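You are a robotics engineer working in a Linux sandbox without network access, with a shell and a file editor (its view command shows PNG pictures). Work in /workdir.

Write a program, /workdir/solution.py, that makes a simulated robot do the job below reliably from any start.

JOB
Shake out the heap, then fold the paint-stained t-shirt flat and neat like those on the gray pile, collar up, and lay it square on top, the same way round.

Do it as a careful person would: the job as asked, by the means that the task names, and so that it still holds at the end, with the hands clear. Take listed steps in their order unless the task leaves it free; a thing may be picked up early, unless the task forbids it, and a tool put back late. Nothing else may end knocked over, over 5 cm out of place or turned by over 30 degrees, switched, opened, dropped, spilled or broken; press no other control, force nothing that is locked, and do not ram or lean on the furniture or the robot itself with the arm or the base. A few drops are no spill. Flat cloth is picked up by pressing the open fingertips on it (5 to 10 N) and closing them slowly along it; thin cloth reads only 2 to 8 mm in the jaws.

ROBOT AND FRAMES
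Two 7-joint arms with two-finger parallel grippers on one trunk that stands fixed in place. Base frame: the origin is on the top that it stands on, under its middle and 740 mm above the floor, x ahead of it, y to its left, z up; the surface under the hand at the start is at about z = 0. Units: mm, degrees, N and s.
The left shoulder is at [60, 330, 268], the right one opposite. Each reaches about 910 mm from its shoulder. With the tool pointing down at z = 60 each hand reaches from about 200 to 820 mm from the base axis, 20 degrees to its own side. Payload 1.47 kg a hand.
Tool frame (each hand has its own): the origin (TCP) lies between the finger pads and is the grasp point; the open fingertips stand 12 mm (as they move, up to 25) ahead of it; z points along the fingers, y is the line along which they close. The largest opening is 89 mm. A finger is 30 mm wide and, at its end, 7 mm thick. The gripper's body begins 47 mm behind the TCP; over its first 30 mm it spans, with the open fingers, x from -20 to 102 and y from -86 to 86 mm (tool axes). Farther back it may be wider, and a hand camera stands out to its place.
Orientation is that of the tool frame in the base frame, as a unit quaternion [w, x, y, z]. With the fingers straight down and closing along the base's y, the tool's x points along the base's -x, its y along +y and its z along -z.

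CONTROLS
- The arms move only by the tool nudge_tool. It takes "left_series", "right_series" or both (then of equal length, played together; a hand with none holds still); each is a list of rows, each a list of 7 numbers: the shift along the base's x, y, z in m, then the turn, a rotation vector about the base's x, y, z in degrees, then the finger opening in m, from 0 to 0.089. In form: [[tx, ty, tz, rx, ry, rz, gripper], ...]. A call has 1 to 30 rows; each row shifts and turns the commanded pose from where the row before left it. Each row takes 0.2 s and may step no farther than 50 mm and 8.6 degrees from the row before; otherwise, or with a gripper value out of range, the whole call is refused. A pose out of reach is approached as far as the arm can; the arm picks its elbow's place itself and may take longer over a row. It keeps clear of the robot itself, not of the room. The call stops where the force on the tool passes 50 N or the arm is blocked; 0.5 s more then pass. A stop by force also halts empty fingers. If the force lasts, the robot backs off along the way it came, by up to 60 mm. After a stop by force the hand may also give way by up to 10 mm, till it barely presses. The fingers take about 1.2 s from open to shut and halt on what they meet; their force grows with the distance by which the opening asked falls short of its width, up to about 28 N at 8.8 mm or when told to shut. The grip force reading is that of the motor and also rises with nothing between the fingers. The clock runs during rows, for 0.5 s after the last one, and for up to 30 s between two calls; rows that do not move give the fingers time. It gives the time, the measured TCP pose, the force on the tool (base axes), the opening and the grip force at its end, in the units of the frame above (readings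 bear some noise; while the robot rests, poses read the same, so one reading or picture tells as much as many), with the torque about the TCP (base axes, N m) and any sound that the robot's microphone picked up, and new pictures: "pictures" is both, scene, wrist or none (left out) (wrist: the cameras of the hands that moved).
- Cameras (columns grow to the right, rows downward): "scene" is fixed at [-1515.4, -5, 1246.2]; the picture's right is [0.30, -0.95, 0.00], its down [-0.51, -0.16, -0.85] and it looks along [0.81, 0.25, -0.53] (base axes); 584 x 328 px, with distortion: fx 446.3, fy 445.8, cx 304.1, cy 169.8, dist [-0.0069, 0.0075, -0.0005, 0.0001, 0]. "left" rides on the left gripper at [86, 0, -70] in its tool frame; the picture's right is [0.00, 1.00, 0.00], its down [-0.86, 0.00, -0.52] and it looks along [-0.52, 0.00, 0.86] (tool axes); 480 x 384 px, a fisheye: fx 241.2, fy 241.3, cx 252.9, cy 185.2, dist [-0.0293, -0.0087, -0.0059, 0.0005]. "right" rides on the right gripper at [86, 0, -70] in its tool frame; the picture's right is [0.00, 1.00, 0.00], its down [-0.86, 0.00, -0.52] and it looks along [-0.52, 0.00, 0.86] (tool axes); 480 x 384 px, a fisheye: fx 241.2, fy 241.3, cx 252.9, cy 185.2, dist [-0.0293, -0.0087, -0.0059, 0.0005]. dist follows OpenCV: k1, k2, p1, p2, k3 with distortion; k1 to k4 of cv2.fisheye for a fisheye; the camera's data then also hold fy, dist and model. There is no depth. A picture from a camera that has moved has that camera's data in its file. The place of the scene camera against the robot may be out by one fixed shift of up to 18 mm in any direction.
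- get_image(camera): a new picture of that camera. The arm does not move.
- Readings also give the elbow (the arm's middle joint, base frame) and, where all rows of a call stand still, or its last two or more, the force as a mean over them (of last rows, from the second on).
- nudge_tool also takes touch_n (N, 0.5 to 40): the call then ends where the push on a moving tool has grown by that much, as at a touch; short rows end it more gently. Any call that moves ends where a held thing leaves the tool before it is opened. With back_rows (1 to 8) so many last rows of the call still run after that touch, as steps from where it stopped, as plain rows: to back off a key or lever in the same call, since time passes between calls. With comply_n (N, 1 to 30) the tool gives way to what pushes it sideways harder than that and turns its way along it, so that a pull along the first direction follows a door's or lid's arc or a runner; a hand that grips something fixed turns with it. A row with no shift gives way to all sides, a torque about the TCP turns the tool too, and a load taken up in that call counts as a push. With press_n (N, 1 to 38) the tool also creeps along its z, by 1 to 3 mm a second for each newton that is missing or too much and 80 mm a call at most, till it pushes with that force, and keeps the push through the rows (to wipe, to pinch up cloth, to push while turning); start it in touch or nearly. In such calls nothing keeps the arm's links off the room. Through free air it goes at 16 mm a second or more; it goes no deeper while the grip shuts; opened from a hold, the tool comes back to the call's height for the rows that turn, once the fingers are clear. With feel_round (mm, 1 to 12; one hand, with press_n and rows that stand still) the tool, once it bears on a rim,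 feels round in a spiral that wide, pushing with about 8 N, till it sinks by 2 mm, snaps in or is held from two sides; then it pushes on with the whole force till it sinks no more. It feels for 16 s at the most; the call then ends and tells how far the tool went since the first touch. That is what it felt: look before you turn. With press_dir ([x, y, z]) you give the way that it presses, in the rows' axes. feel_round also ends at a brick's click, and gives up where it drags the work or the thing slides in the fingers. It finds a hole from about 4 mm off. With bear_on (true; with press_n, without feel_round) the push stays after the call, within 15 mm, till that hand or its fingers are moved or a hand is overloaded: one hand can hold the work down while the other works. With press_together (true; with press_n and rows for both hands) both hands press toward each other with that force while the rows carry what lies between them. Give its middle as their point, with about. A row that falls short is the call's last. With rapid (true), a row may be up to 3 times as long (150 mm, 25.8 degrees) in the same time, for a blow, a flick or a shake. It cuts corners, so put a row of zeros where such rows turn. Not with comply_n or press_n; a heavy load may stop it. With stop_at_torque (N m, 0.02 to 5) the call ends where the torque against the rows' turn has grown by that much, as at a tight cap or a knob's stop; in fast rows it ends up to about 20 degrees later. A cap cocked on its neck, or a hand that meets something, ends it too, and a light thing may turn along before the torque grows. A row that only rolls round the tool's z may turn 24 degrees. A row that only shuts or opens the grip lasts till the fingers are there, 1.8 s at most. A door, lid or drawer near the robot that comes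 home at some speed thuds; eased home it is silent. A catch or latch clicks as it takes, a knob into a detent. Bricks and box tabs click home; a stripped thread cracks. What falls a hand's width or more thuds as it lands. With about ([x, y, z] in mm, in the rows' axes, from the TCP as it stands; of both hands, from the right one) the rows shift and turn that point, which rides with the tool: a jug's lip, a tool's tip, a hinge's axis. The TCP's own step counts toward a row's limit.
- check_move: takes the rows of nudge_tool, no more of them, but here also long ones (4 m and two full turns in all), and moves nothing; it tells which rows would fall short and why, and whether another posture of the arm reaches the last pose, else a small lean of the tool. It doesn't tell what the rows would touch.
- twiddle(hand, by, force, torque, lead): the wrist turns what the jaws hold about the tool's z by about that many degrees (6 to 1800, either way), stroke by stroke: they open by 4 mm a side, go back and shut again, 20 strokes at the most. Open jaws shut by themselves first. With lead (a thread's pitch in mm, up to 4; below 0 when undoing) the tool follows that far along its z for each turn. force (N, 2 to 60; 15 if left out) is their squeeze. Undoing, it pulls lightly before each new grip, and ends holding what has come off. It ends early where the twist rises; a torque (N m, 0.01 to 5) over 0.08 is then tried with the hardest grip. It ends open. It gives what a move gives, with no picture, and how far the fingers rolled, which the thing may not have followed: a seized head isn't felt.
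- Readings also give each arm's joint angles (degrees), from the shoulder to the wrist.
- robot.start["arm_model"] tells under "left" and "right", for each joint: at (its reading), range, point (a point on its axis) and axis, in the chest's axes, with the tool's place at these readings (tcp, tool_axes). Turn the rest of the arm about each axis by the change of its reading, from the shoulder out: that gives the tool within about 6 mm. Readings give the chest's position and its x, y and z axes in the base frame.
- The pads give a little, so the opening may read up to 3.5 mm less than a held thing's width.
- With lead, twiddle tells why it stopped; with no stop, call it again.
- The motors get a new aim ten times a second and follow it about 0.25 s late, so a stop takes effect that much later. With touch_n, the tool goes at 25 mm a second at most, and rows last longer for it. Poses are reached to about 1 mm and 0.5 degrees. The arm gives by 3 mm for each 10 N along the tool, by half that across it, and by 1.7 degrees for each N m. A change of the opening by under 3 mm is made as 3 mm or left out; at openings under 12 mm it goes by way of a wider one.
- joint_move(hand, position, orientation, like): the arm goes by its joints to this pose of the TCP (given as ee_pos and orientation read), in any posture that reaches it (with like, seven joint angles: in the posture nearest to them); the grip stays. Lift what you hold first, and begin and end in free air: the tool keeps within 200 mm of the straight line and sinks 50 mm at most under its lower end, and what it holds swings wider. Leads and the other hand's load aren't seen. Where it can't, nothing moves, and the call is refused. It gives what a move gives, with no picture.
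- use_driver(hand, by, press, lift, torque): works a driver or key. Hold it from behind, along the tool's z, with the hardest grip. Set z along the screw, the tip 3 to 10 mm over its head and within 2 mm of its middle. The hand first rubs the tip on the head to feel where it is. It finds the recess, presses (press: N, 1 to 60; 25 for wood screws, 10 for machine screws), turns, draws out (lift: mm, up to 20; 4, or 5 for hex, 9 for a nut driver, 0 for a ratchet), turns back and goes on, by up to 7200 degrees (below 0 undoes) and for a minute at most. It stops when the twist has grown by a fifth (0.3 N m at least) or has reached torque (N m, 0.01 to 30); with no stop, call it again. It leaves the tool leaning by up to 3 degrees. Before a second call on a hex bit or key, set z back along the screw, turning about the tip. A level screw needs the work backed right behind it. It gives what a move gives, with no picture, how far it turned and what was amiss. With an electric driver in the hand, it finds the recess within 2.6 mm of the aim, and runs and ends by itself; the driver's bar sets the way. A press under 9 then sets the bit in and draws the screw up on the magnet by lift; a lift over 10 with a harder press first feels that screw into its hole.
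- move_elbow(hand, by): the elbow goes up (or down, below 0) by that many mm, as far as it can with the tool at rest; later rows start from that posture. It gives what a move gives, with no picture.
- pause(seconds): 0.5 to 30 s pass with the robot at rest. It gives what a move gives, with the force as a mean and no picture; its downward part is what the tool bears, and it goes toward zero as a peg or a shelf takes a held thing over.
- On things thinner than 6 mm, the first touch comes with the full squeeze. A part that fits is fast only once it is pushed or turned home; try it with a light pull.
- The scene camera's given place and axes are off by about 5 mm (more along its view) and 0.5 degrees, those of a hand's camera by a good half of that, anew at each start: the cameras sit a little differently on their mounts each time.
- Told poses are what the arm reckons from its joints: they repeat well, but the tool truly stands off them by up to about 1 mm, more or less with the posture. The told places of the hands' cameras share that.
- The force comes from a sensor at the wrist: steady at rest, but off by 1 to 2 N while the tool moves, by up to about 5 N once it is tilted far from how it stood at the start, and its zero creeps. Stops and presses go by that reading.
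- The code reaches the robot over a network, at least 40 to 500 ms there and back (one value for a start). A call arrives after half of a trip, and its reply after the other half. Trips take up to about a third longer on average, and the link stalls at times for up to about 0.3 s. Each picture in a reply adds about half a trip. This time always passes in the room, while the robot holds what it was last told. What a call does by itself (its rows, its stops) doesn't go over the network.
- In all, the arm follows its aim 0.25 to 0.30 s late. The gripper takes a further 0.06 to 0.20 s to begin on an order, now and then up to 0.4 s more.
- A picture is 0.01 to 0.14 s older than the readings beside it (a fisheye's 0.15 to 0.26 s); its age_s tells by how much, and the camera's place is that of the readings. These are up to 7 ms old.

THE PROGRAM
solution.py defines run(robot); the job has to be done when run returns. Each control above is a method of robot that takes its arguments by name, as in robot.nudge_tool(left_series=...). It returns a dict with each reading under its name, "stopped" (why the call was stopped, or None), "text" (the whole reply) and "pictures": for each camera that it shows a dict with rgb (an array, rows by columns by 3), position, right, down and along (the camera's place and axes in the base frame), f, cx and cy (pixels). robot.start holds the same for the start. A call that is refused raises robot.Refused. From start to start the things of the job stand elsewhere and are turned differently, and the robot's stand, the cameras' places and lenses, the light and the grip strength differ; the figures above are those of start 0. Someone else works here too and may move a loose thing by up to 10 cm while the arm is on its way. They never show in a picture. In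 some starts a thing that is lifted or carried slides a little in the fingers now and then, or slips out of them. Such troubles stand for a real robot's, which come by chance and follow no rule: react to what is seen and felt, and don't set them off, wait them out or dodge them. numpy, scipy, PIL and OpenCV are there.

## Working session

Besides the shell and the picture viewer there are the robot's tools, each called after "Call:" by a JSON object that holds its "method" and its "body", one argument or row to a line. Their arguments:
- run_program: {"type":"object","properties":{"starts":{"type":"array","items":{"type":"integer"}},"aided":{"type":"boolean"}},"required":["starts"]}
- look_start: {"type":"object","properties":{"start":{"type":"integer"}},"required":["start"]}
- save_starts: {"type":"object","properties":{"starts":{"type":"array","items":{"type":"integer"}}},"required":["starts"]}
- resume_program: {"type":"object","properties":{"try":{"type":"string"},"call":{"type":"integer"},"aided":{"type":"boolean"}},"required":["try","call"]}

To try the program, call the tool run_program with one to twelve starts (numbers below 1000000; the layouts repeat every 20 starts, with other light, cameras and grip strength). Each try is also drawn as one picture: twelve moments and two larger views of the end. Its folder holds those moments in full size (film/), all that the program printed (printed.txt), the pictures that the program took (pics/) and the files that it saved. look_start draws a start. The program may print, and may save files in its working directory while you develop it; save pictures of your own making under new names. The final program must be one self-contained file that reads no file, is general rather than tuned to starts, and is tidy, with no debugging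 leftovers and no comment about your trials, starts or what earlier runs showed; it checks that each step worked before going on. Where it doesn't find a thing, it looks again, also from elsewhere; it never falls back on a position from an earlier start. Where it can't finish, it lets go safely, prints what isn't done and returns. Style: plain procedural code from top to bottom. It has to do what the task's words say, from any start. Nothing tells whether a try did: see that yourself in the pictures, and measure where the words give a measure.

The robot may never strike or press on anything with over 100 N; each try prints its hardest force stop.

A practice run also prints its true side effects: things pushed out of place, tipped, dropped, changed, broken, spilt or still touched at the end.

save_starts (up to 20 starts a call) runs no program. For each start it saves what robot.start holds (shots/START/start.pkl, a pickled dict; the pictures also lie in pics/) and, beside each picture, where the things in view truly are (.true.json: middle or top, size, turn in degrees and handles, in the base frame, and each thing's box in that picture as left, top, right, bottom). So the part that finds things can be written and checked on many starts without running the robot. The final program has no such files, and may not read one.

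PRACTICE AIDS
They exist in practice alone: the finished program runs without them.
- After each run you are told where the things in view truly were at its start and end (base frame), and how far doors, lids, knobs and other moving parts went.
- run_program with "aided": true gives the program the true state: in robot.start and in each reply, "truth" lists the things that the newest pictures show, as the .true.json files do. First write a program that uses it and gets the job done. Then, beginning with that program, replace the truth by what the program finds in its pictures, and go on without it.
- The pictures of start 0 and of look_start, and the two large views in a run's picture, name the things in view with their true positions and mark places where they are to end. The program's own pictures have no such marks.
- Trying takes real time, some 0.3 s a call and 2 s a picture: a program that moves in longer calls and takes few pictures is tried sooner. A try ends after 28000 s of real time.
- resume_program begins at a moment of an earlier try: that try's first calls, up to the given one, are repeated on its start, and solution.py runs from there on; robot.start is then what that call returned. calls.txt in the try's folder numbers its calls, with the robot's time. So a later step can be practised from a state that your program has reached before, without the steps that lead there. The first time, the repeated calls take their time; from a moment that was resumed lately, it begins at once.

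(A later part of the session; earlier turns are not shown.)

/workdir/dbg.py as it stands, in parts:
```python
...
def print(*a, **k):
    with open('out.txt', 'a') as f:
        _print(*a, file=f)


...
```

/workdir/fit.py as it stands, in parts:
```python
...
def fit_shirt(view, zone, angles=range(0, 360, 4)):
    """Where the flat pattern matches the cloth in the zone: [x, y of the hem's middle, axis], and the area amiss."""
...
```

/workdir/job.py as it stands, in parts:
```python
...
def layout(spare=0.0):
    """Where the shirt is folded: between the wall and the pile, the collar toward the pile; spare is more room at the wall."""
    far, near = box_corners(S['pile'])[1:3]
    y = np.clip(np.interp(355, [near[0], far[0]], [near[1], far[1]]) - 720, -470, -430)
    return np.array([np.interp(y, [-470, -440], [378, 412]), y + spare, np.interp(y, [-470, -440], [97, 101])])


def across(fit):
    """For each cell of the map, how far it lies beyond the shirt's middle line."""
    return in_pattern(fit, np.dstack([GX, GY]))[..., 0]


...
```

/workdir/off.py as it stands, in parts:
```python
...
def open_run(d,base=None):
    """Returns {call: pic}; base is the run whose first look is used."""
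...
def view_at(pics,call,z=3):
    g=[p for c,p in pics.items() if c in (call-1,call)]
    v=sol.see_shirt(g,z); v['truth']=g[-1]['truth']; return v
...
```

View /workdir/v/m.png

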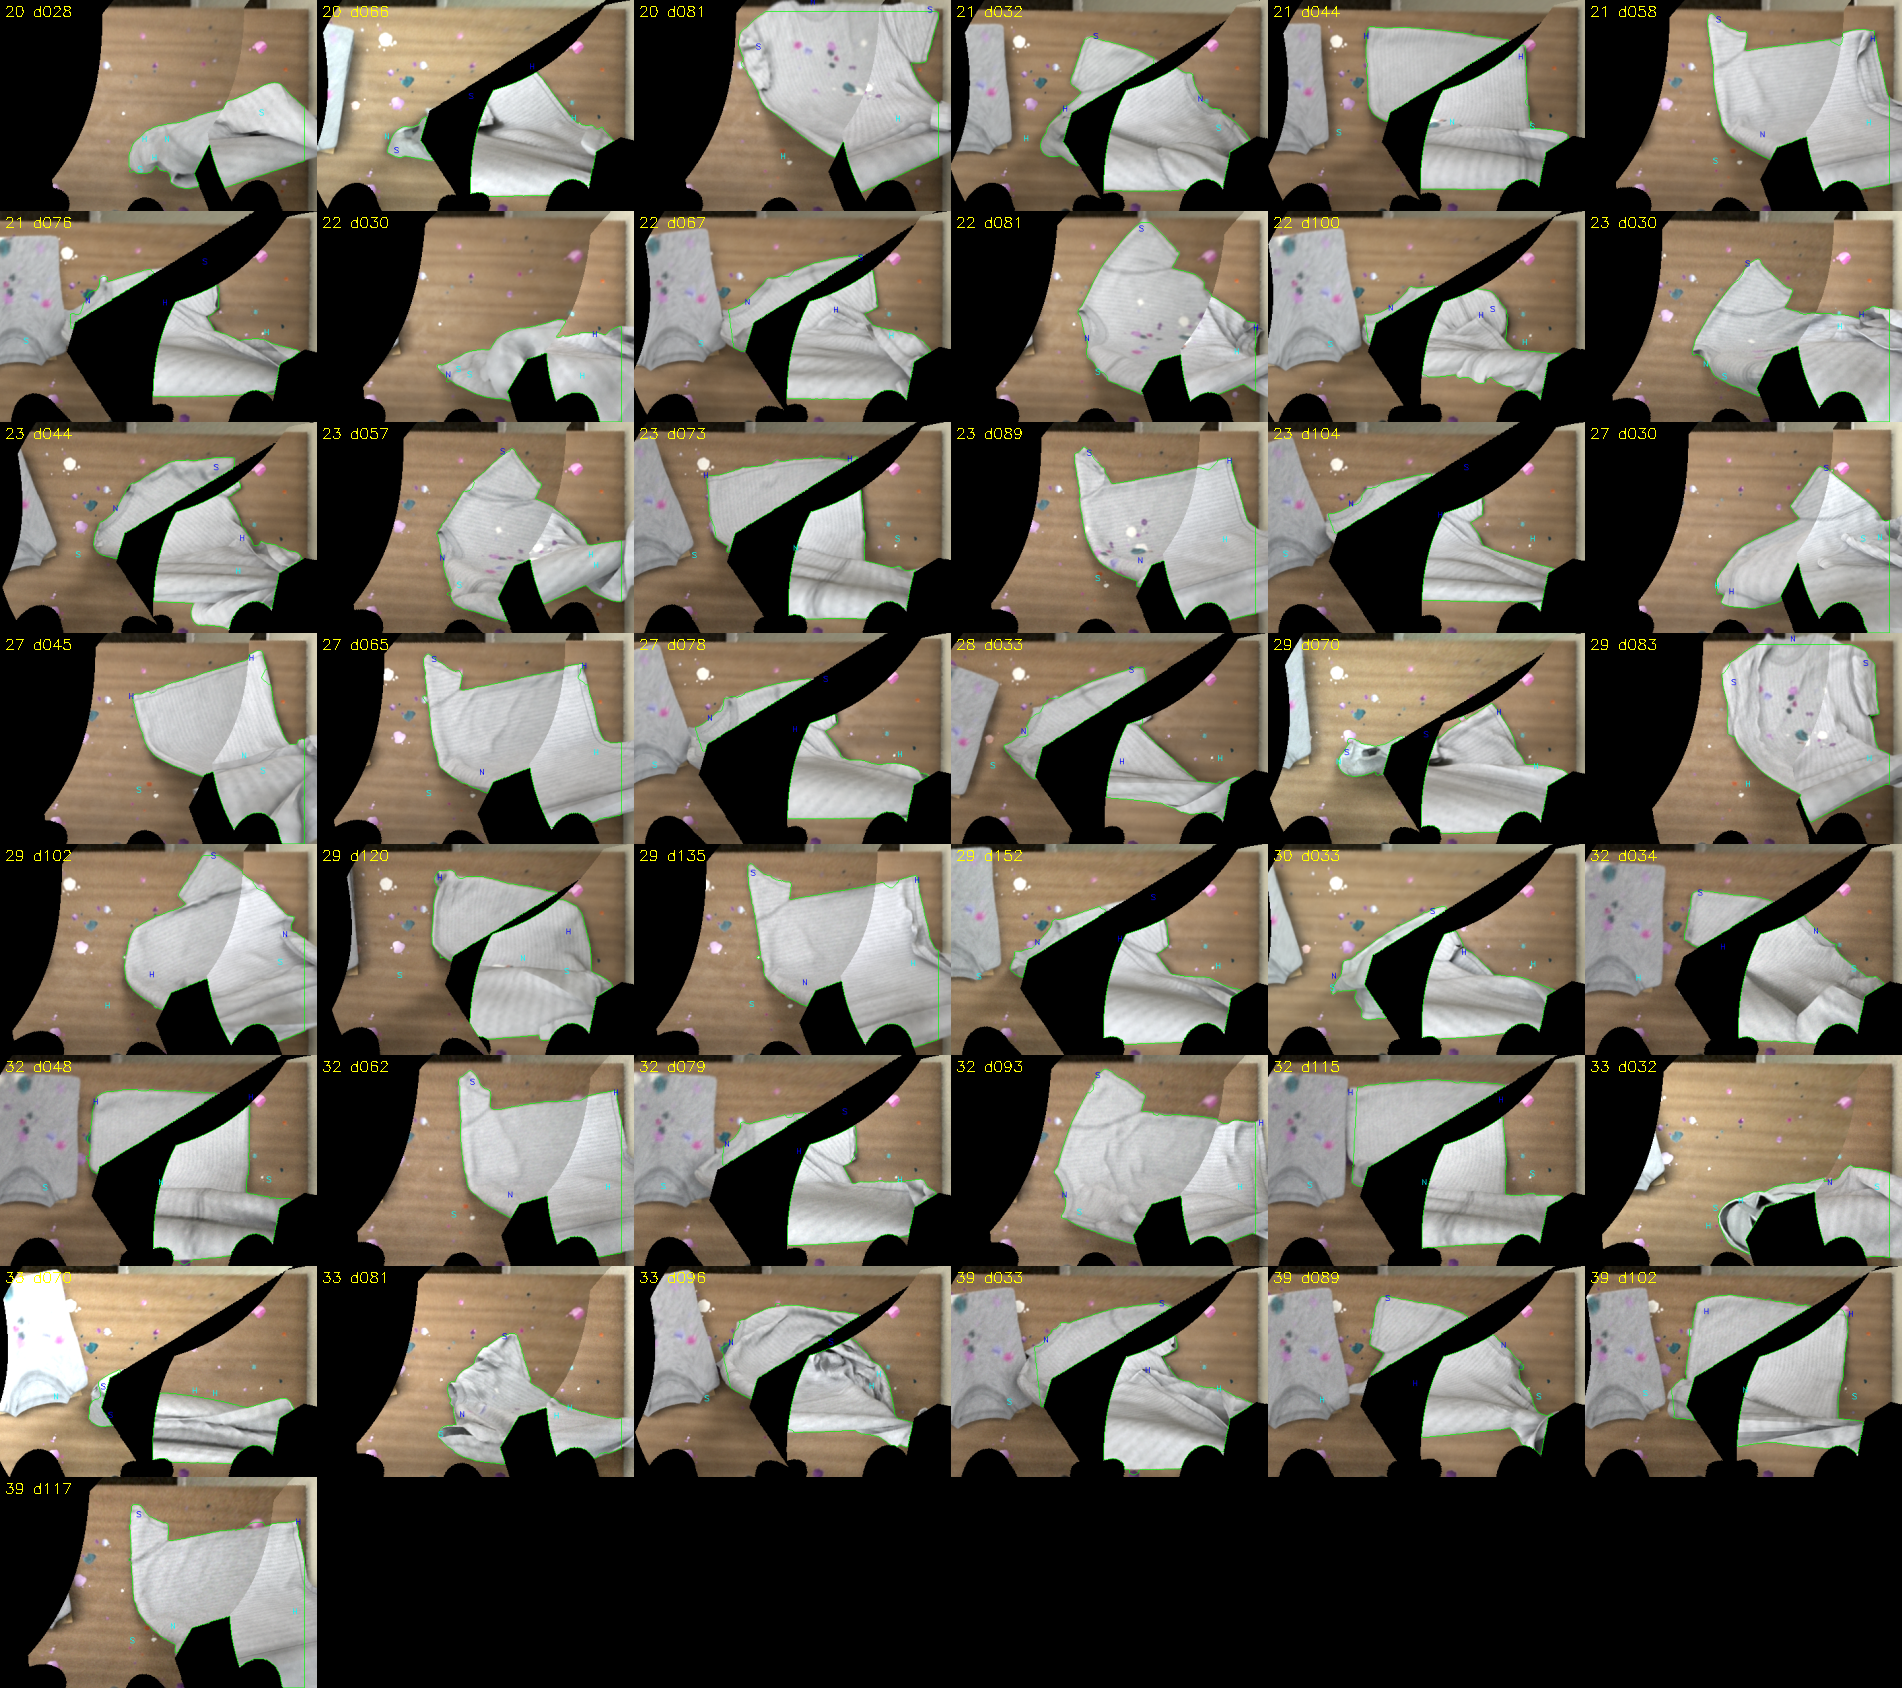

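```bash
cd /workdir && cat > t14.py <<'E'
import off,glob,os,numpy as np,re
sol,S=off.sol,off.S
for st in (20,21,22,23,27,28,29,30,31,32,33,39):
    d='runs/023_start%d'%st; pics=off.open_run(d)
    for f in sorted(glob.glob(d+'/d*laid.png')+glob.glob(d+'/d*held.png')):
        c=int(os.path.basename(f)[1:4])
        if 'held' in f and os.path.exists(f.replace('held','laid')): continue
        p=pics[c]; gap=np.linalg.norm(np.subtract(p['pose']['left'][:3],p['pose']['right'][:3]))
        if p['pose']['left'][2]<300: continue
        v=off.view_at(pics,c); zone=sol.across(sol.layout())>90
        area=(v['cloth']&zone).sum()*4
        if area<5000: print(st,c,round(gap),'area',area); continue
        (fit,a),(_,r)=(sol.fit_shirt(v,zone,turn+np.arange(80,111,3)) for turn in (0,180))
        print(st,c,'ACC' if 'held' in f else '   ',round(gap),'area',area,np.round(fit),np.round(np.linalg.norm(fit[:2]-sol.layout()[:2])),a,r)
E
python t14.py 2>&1 | grep -v "^pile"
```

```text
Traceback (most recent call last):
  File "/workdir/t14.py", line 4, in <module>
    d='runs/023_start%d'%st; pics=off.open_run(d)
                                  ~~~~~~~~~~~~^^^
  File "/workdir/off.py", line 21, in open_run
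    p=vis.load(f); hand=e['shots'][0]; assert hand in f
                                              ^^^^^^^^^
AssertionError
```

```bash
cd /workdir && wc -l lib.py arm.py see.py fit.py job.py dbg.py && cat b.sh && cp job.py old/job_023.py && cp arm.py old/arm_023.py && cp see.py old/see_023.py && cp fit.py old/fit_023.py && cat job.py
```

```text
  110 lib.py
  189 arm.py
  170 see.py
   57 fit.py
  496 job.py
   75 dbg.py
 1097 total
cat lib.py arm.py see.py fit.py job.py dbg.py "$@" > solution.py
# ---------------------------------------------------------------- shaking out

STAND = {'left': (430, 130, 480), 'right': (430, -270, 480)}


def stand_at(place, heading=0.0):
    """Waypoints to a place from which the hand's camera overlooks the table."""
    return [at(place, heading, 12 * unit(heading), 89), at()]


def first_look():
    """Find the pile, and the paint spots on the table, which are not to be taken for cloth."""
    for place in ((400, 330, 490), (400, 470, 560), (330, 250, 560)):
        move({'left': stand_at(place), 'right': stand_at((400, -100, 490))})
        pic = shot('left')
        pile = find_pile(pic)
        if pile is not None:
            S['pile'] = pile
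            break
    if 'pile' not in S:
        raise Trouble('the pile was not found')
    print('pile', np.round(S['pile']))  #D
    spots, large = np.zeros(GX.shape, bool), np.zeros(GX.shape, bool)
    for pic in (pic, shot('right')):
        gray = not_wood(*top_view(pic)) & ~pile_shadow(pic, 4)
        spots |= gray
        for piece in pieces(gray, 4000):
            large |= piece
    S['spots'] = morph(spots & ~morph(large, cv2.MORPH_DILATE, 10), cv2.MORPH_DILATE, 6)


def within_reach(hand):
    """Where on the table that hand can pinch, however it is turned."""
    near_pile = morph(polygon(box_corners(S['pile'])), cv2.MORPH_DILATE, 45)
    roomy = (np.hypot(GX - 60, np.abs(GY) - 330) > 200) & (GX > 190) & (GX < 636) & (GY > -365)
    return (np.hypot(GX - 60, GY - SHOULDER[hand][1]) < 825) & roomy & TABLE & ~near_pile


def tip_of(hand, cloth, direction, inset):
    """The point nearest to the cloth's farthest tip that the hand can pinch, and a heading for that."""
    points, good = points_of(morph(cloth, cv2.MORPH_OPEN, 6)), points_of(morph(cloth, cv2.MORPH_ERODE, 8) & within_reach(hand))
    if not len(good):
        raise Trouble('no cloth within reach of the %s hand' % hand)
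    end = points[np.argmax(points @ unit(direction))]
    along = bearing(end - points[np.linalg.norm(points - end, axis=1) < 60].mean(0))
    point = good[np.argmin(np.linalg.norm(good - end + inset * unit(along), axis=1))]
    off = wrap(along - handy(hand, point), 180)
    upright = np.linalg.norm(lean_for(hand, (*point, 0))) < 15
    return point, handy(hand, point) + upright * np.sign(off) * max(0, abs(off) - 35)


def pinch_tip(hand, direction, zone=TABLE, z=8.0):
    """Pinch the tip of the shirt that lies farthest in that direction; the hand starts where it overlooks it."""
    stand = S['pose'][hand].copy()
    for attempt in range(3):
        view = look([hand], z)
        point, heading = tip_of(hand, view['cloth'] & zone, direction, 22 + 10 * attempt)
        dbg_draw(view, 'tip', [point])  #D
        move({hand: pinch_path(hand, point, heading, level=-attempt, above=160)})
        dbg_log('pinched')  #D
        if holds(hand):
            return
        move({hand: [at(grip=60, rows=2), at(z=160)] + stand_at(stand[:3], stand[3])})
    raise Trouble('the %s hand gets no hold' % hand)


def hang_and_shake(hand):
    heading, y = -35 * SIDE[hand], 60 * SIDE[hand]
    move_holding({hand: [at(z=130), at((440, y, 540), heading), at((460, y, 830))]})
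    shake([hand], (0, -60, -80), 2)


def find_shirt():
    """The map of the shirt on the table. If it shows from nowhere, the shirt has been left on the pile."""
    for left, right in (((400, 250, 490), (400, -140, 490)), ((340, 120, 560), (450, -280, 520))):
        move({'left': stand_at(left), 'right': stand_at(right)})
        cloth = look(z=20)['cloth']
        if cloth.sum() * CELL ** 2 > 12000:
            return cloth
    if 'thin' in S:
        take_off_pile()
    raise Trouble('the shirt was not found')


def take_two_tips():
    """Hang the shirt from any point, then from its lowest tip, and take the tip that is lowest then with the other hand."""
    cloth = find_shirt()
    hand = max(HANDS, key=lambda h: (cloth & within_reach(h)).sum() * (3 if h == 'left' else 1))
    if hand == 'left':
        move({'left': stand_at((400, 100, 490)), 'right': [at((500, -350, 620), 0, (40, 0))]})
    else:
        move({'left': stand_at((400, 350, 480))})
    pinch_tip(hand, 0, z=20)
    hang_and_shake(hand)
    move_holding({hand: [at((460, -270, 230), handy(hand, (460, -270))), at((450, -300, 90))]})
    if hand == 'left':
        move({'left': [at(grip=60, rows=2), at(z=200), at((420, 50, 380)), at((400, 330, 480), 0)], 'right': [at()] * 3 + stand_at((430, -160, 480))})
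    else:
        move({'right': [at(grip=60, rows=2), at(z=200)] + stand_at((430, -160, 480))})
    pinch_tip('right', 90)
    hang_and_shake('right')
    move({'right': [at((480, -340, 430), 0), at(z=345)], 'left': [at()] + stand_at((400, 100, 490), -20)})
    pinch_tip('left', 90)


def gap_between():
    return np.linalg.norm(S['pose']['left'][:3] - S['pose']['right'][:3])


def draw_taut(stride):
    """Move the left hand away from the right one till the cloth between them pulls; returns how far it went."""
    (x, y, z), slack, pull, gone = S['pose']['left'][:3], S['reply']['right_wrist_force'][1], 0.0, 0.0
    while pull < 1.5 and gap_between() < 720:
        gone += stride if pull < 0.6 else stride / 2
        move_holding({'left': [at((x, y + gone, z))]})
        pull = S['reply']['right_wrist_force'][1] - slack
        dbg_log('gap %.0f pull %.1f' % (gap_between(), pull))  #D
    if pull > 2.5:
        gone -= min(stride / 2, 6 * (pull - 1.5))
        move_holding({'left': [at((x, y + gone, z))]})
    return gone


def spread_and_shake():
    """Lift the shirt with both hands, draw it taut between them and shake it."""
    gap = max(gap_between() - 10, 220)

    def pair(x, z):
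        return at((x, gap - 370, z), 80), at((x, -370, z), 35)
    rise = tuple(at(z=max(S['pose'][hand][2], 120)) for hand in HANDS) if gap < 300 else (at(), at())
    move_holding(both(rise, pair(540, 480), pair(600, 680), (at(), at())))
    draw_taut(44)
    shake(HANDS, (0, 0, -100), 2)
    dbg_scene()  #D


def lay_across():
    """Draw the hanging shirt over the table toward the robot, still holding it."""
    y = S['pose']['left'][1]
    pairs = [(at((x, y, z), lean=(lean, 0)), at((x + more, -370, z), lean=(lean, 0))) for x, z, more, lean in ((690, 450, 0, 0), (300, 240, 30, 10))]
    move_holding(both(*pairs, (at(), at())), 65)


def draw_in(view):
    """Raise the hands till the shirt's far end is well on the table."""
    for _ in range(3):
        far = GX[view['cloth']].max(initial=0)
        if far < 640:
            break
        rise = 100 if far > 655 else 50
        move_holding({hand: [at(z=S['pose'][hand][2] + rise), at()] for hand in HANDS}, 50)
        view = look()
    return view


def take_far_corner(hand, direction):
    """One hand lets go and takes a corner at the shirt's far end, while the other keeps its hold."""
    stand = stand_at((450, -20, 480), -15) if hand == 'left' else stand_at((450, -110, 480), 10)
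    move({hand: [at(z=150), at(grip=60, rows=2), at(z=260)] + stand, OTHER[hand]: [at(z=150)]})
    pinch_tip(hand, direction, GX > 380, 3.0)


def shake_out():
    """Go from corner to corner till the left hand has a sleeve, and the right one the hem on that side."""
    take_two_tips()
    turns = []
    for _ in range(7):
        spread_and_shake()
        narrow = gap_between() < 545
        if narrow:
            lay_sideways(corner_hold())
        else:
            lay_across()
        view = look()
        axis = ribs(view, GX > 400)
        if narrow and axis is not None and abs(axis - 105) < 25:
            zone = across(layout()) > 90
            (fit, amiss), (_, reverse) = (fit_shirt(view, zone, axis + turn + np.arange(-6, 7, 3)) for turn in (0, 180))
            print('   held fit', np.round(fit), amiss, reverse)  #D
            dbg_draw(view, 'held', lines=[on_shirt(fit, OUTLINE)])  #D
            if amiss < min(8000, reverse) and np.linalg.norm(fit[:2] - layout()[:2]) < 180:
                return fold_over(corner_hold(), 70)
        dbg_draw(view, 'laid')  #D
        draw_in(view)
        if axis is not None and abs(wrap(axis - 20 * narrow, 180)) < 27:
            turns.append(('right', 50))
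        else:
            turns.append(('right', 0) if turns[-2:] == [('left', 0)] * 2 else ('left', 0))
        print('   turn', turns[-1])  #D
        take_far_corner(*turns[-1])
    raise Trouble('the shirt does not open out')


# ---------------------------------------------------------------- folding
# A hold on one side of the shirt is: how much further out the left hand has it than the right one,
# how far from the hem the left and the right hand have it, and their headings from the shirt's axis.

FOLD = 118.0
TAB = 28.0


def layout(spare=0.0):
    """Where the shirt is folded: between the wall and the pile, the collar toward the pile; spare is more room at the wall."""
    far, near = box_corners(S['pile'])[1:3]
    y = np.clip(np.interp(355, [near[0], far[0]], [near[1], far[1]]) - 720, -470, -430)
    return np.array([np.interp(y, [-470, -440], [378, 412]), y + spare, np.interp(y, [-470, -440], [97, 101])])


def across(fit):
    """For each cell of the map, how far it lies beyond the shirt's middle line."""
    return in_pattern(fit, np.dstack([GX, GY]))[..., 0]


def corner_hold():
    return [100.0, 15 + np.sqrt(max(gap_between(), 150) ** 2 - 100 ** 2), 15.0, -32, -32]


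def side_pair(fit, hold, u, z, slope=90, lean=0.0):
    """Waypoints for a hold: the right hand at u across and z high, the left one further along the cloth's slope."""
    du, dz = hold[0] * unit(slope)
    upper, lower = on_shirt(fit, [(u + du, hold[1]), (u, hold[2])])
    lean = lean * unit(fit[2] - 90)
    return at((*upper, z + dz), fit[2] + hold[3], lean), at((*lower, z), fit[2] + hold[4], lean + off_the_wall(fit, lower))


def off_the_wall(fit, place):
    return -np.interp(place[1], [-460, -380], [22, 0]) * unit(fit[2])


def lay_sideways(hold):
    """Draw the shirt, which hangs from one side, over the table's far edge toward the robot, still holding it."""
    fit = layout(25 if hold[0] else 0)
    outside = np.array([725, fit[1] + 12, 90])
    if hold[0]:
        pairs = [side_pair(outside, hold, 0, 540), side_pair(outside, hold, 0, 380), side_pair(fit, hold, 130, 290, 105), side_pair(fit, hold, -70, 225, 112, 12)]
    else:
        pairs = [side_pair(outside, hold, 0, 570), side_pair(outside, hold, 0, 300), side_pair(fit, hold, 130, 200), side_pair(fit, hold, -40, 80), side_pair(fit, hold, 12 - FOLD, 12)]
    move_holding(both(*pairs, (at(), at())), 55)
    dbg_log('laid')  #D


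def let_go(level, away):
    move({hand: release_path(hand, level, away) + stand_at(STAND[hand]) for hand in HANDS})


def fold_over(hold, flap):
    """Lay the held corners, with a flap that wide at the hem, back onto the shirt, and let them go."""
    fit, pairs = layout(25), []
    for angle in (90, 120, 150, 180):
        share = angle / 180
        u, z = -136 - flap * unit(angle)[0] - 16 * share, 0.85 * flap * unit(angle)[1] + 8 + 10 * share
        pairs.append(side_pair(fit, hold, u, z, 180 - angle, -30 * share ** 2))
    move_holding(both(*pairs), 40)
    dbg_log('folded')  #D
    let_go(11, unit(fit[2] - 90))


def look_flat():
    """The shirt as it lies with its near side folded: the view, the fit of the rest, and the area amiss there."""
    view = look()
    axis = ribs(view, GX > 350)
    fit, amiss = fit_shirt(view, across(layout()) > -40, np.arange(-8, 9, 4) + (layout()[2] if axis is None else axis))
    print('   flat fit', np.round(fit), amiss, 'stains', stains(view), 'layout', layout())  #D
    dbg_draw(view, 'flat', lines=[on_shirt(fit, OUTLINE)])  #D
    if amiss > 15000 or abs(fit[2] - layout()[2]) > 25:
        raise Trouble('the shirt does not lie flat')
    return view, fit, amiss


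def edge_along(view, fit, start, end):
    """How far along a line of the pattern, which starts on the cloth, the cloth reaches; NaN where its edge is hidden."""
    length = np.linalg.norm(np.subtract(end, start))
    columns, rows = np.round(cell_of(on_shirt(fit, np.linspace(start, end, int(length) + 1)))).astype(int).T
    rows, columns = np.clip(rows, 0, GX.shape[0] - 1), np.clip(columns, 0, GX.shape[1] - 1)
    reach = np.flatnonzero(view['cloth'][rows, columns]).max(initial=0)
    return float(reach) if view['known'][rows, columns][reach:reach + 24].any() and TABLE[rows, columns][reach:reach + 8].all() else np.nan


def hem_and_top(view, fit, u):
    """Where the cloth begins and ends at u across; the pattern stands in for a hidden edge."""
    seen = np.array([200 - edge_along(view, fit, (u, 200), (u, -80)), 400 + edge_along(view, fit, (u, 400), (u, 730))])
    return np.where(np.isnan(seen), [0, np.interp(abs(u), *np.array(HALF[6:3:-1]).T)], seen)


def pinch_side(fit, places, opening=2 * TAB, outward=0):
    """Pinch the shirt at two places of its pattern, closing across it; the hold, or None."""
    places[1, 1] += max(0, -462 - on_shirt(fit, places[1])[1])
    paths = {}
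    for hand, point, turn in zip(HANDS, on_shirt(fit, places), (-180, 0)):
        if point[0] + (1 + outward) * opening / 2 > 672:
            raise Trouble('the shirt lies too far out')
        paths[hand] = pinch_path(hand, point, fit[2] + turn, opening, -1.5, outward * unit(fit[2] - 90), off_the_wall(fit, point) / 2)
    move(paths)
    dbg_log('side')  #D
    if all(map(holds, HANDS)):
        return [places[0, 0] - places[1, 0], places[0, 1], places[1, 1], -180, 0]
    let_go(3, np.zeros(2))
    return None


def far_corners(view, fit):
    """The places just inside the far sleeve's tip and the hem's far corner, as far as they lie on the table."""
    places = np.array([(324, 506), (194, hem_and_top(view, fit, 205)[0] + 22)], float)
    places[:, 0] -= np.maximum(0, on_shirt(fit, places)[:, 0] - 618) / unit(fit[2] - 90)[0]
    return places


def hang_by_side(fit, hold, u):
    """Lift the shirt by its far side, held at u across, draw it taut and shake it."""
    high = np.array([600, layout()[1] + 25, 90])
    slack = [hold[0], hold[1] - 15, *hold[2:]]
    move_holding(both(side_pair(fit, hold, u - 20, 100, 70), side_pair(high, slack, -60, 400), side_pair(high, slack, 0, 620), (at(), at())))
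    hold[1] += draw_taut(14) - 15
    shake(HANDS, (0, 0, -90), 1)
    dbg_scene()  #D


def turn_over(fit, hold, u):
    """Lift the shirt by its far side and lay it down on its other face."""
    hang_by_side(fit, hold, u)
    lay_sideways(hold)
    if hold[0]:
        fold_over(hold, 55)
    else:
        let_go(11, -0.6 * unit(layout()[2] - 90))


def lay_strip(hold):
    """The shirt hangs from a fold line. Draw its lower side onto the table, then lay the body back over it, the held flap underneath."""
    fit = np.array([458, max(layout()[1], -462), 94])
    outside = np.array([725, fit[1] + 12, 90])
    move_holding(both(side_pair(outside, hold, 0, 570), side_pair(outside, hold, 0, 300), side_pair(fit, hold, 60, 228), side_pair(fit, hold, -242, 186)), 55)
    dbg_log('inward')  #D
    move_holding(both(*(side_pair(fit, hold, u, z) for u, z in ((-176, 208), (-125, 196), (66, 36), (100, 14)))), 40)
    dbg_log('outward')  #D
    S['thin'] = (width('left') + width('right')) / 2
    let_go(13, 0.6 * unit(fit[2] - 90))
    return fit


def look_strip(fit):
    """The place of the folded strip, its width, and whether it is straight and face up."""
    view, heights = look(z=8), np.linspace(40, 600, 15)
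    near, far = (np.array([side * edge_along(view, fit, (0, v), (260 * side, v)) for v in heights]) for side in (-1, 1))
    seen = ~np.isnan(near + far)
    dbg_draw(view, 'strip', lines=[on_shirt(fit, OUTLINE)])  #D
    if seen.sum() < 8:
        raise Trouble('the folded shirt is not in view')
    slope, middle = theilslopes((near + far)[seen] / 2, heights[seen], method='joint')[:2]
    fit = np.r_[on_shirt(fit, (middle, 0)), fit[2] - np.degrees(np.arctan(slope))]
    hems, tops = np.array([hem_and_top(view, fit, u) for u in (-40, -20, 0, 20, 40)]).T
    fit[:2] = on_shirt(fit, (0, np.clip(np.median(tops) - 669, -20, 20)))
    widths = (far - near)[seen]
    breadth = np.median(widths)
    print('   strip', np.round(fit), np.round(near).tolist(), np.round(far).tolist(), breadth, hems.tolist(), tops.tolist(), stains(view))  #D
    even = np.sort(np.abs(widths - breadth))[-3] < 14 and widths.max() < breadth + 25
    return fit, breadth, even and abs(breadth - 252) < 17 and abs(np.median(tops) - 672) < 25 and np.median(hems) > -40 and stains(view) > 350


def fold_sides():
    """Turn the shirt over by a side's fold line till it lies flat on its back; then fold both sides under."""
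    for turn in range(8):
        view, fit, amiss = look_flat()
        hem, top = hem_and_top(view, fit, FOLD)
        print('   hem top', hem, top)  #D
        on_line = top > 620
        places = np.array([(FOLD, top - 28), (FOLD, hem + 22)]) if on_line else far_corners(view, fit)
        hold = pinch_side(fit, places) if on_line else pinch_side(fit, places, 50, 1)
        if hold and on_line and stains(view) > 350 and amiss < 2000 + 1000 * turn and hold[2] < 40:
            hang_by_side(fit, hold, FOLD)
            fit, breadth, straight = look_strip(lay_strip(hold))
            if straight:
                return fit, breadth
            places = np.array([(breadth / 2 - 24, 622), (breadth / 2 - 24, 28)])
            hold = pinch_side(fit, places)
        if hold:
            turn_over(fit, hold, places[1, 0])
    raise Trouble('the sides do not fold straight')


# ---------------------------------------------------------------- stacking

WAIST = 318.0


def over_pile():
    return stand_at((S['pile'][0] - 50, S['pile'][1], 490))


def pinch_waist(fit, half):
    """Pinch the strip at its waist, half that far to either side, so that each hand has the flap beneath as well."""
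    hands = HANDS
    for attempt in range(3):
        paths = {hand: pinch_path(hand, on_shirt(fit, (SIDE[hand] * half, WAIST)), fit[2] - 90, 66 + 6 * attempt, -3.5 - attempt, above=150) for hand in hands}
        move({hand: path[2:] if attempt else path for hand, path in paths.items()})
        dbg_log('waist')  #D
        hands = [hand for hand in HANDS if width(hand) < S['thin'] + 1.8]
        if not hands:
            return


def lay_on_pile(fit, half):
    """Lift the strip by its waist, which folds it in half, and draw it onto the pile, the collar trailing on top."""
    pile, end, short = S['pile'], S['pile'][3] / 2 - 44, 0.0

    def pair(middle, axis, z):
        return tuple(at((*middle + SIDE[hand] * half * unit(axis + 90), z), axis + 90) for hand in HANDS)

    def on_pile(along, z):
        return pair(pile[:2] + along * unit(pile[2]) + (3 + 0.6 * short) * unit(pile[2] - 90), pile[2], z + PILE_TOP)
    while np.linalg.norm(on_pile(end - short, 24)[1][0][:3] - SHOULDER['right']) > REACH:
        short += 2
    print('   short', short)  #D
    middle = on_shirt(fit, (0, WAIST))
    move_holding(both(pair(middle, fit[2] - 180, 370), pair(middle + [0, 90], -45, 425)), 45)
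    move_holding(both(pair(np.array([380.0, 200]), pile[2] - 10, 425), on_pile(end - 327, 370), (at(rows=4), at())), 45)
    dbg_log('hanging')  #D
    dbg_scene()  #D
    move_holding(both(on_pile(end - 322, 280), on_pile(end - 212, 170), on_pile(end - max(85, short + 25), 62), on_pile(end - short, 24)), 33)
    dbg_log('down')  #D
    away = 0.5 * unit(pile[2])
    if short:
        move({'right': release_path('right', PILE_TOP + 20, away)})
        move({'left': [at(S['pose']['left'][:2] + short * (unit(pile[2]) + 0.6 * unit(pile[2] + 90)))]}, 15)
    move({hand: release_path(hand, PILE_TOP + 20, away) for hand in HANDS if S['pose'][hand][6] == 0})
    move({'left': [at((*pile[:2] + [0, 60], 300))] + over_pile(), 'right': [at((480, 170, 300))] + stand_at((430, -130, 480))})


def lies_square(before, after):
    """Whether the pile now has smooth cloth on top, in line with it, and nothing reaches far over its edges."""
    pile, (image, seen) = S['pile'], top_view(after, PILE_TOP + 10)
    new = not_wood(image, seen) & ~morph(not_wood(*top_view(before, PILE_TOP + 10)), cv2.MORPH_DILATE, 4)
    offsets = np.abs(in_pattern(pile[:3], points_of(morph(new, cv2.MORPH_OPEN, 4))))
    over = offsets[offsets.max(1) < 400].max(0, initial=0) - pile[:2:-1] / 2
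    axis = ribs(dict(image=image, cloth=polygon(box_corners(pile))), seen)
    print('   over', over, 'axis', axis, pile[2])  #D
    dbg_draw(dict(image=image, known=seen, cloth=new), 'end', lines=[box_corners(pile)])  #D
    return (over < [19, 27]).all() and axis is not None and abs(wrap(axis - pile[2], 180)) < 9


def stack(fit, breadth):
    """Look for the pile anew and lay the strip on it, folded in half; whether it then lies square."""
    move({'left': over_pile()})
    before = shot('left')
    pile = find_pile(before)
    if pile is not None:
        S['pile'] = pile
    move({'left': stand_at(STAND['left'])})
    pinch_waist(fit, breadth / 2 - 32)
    lay_on_pile(fit, breadth / 2 - 32)
    dbg_log('done')  #D
    dbg_scene()  #D
    return lies_square(before, shot('left'))


def take_off_pile():
    for attempt in range(3):
        move({'left': pinch_path('left', S['pile'][:2] - 40 * attempt * unit(S['pile'][2]), S['pile'][2], level=PILE_TOP + 6 - 2 * attempt, above=150)})
        dbg_log('off pile')  #D
        if holds('left'):
            return


def put_down():
    """Whatever is held is set down on the middle of the table, and both hands stand back."""
    for _ in range(3):
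        try:
            move({hand: [at(z=max(S['pose'][hand][2], 200))] for hand in HANDS}, 40)
            held = [hand for hand in HANDS if holds(hand)]
            if held:
                places = {hand: (380, -100 + SIDE[hand] * (110 if len(held) == 2 else 0)) for hand in held}
                paths = {hand: [at(z=500), at((*places[hand], 500), 0), at(z=100)] for hand in held}
                move({hand: paths.get(hand, [at((430, 300 * SIDE[hand], 480), 0)]) for hand in HANDS}, 60)
            move({hand: [at(grip=60, rows=2), at(z=300)] + stand_at(STAND[hand]) for hand in HANDS})
            return
        except (Trouble, S['robot'].Refused):
            continue


def run(robot):
    begin(robot)
    for attempts_left in range(4, -1, -1):
        try:
            first_look()
            shake_out()
            if stack(*fold_sides()):
                return
            print('The shirt does not lie square on the pile.')
            if not attempts_left:
                break
            take_off_pile()
        except (Trouble, robot.Refused) as trouble:
            print('A step failed:', trouble)
            dbg_scene()  #D
        put_down()
    print('Not done: the shirt is not folded neatly on the pile.')
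```

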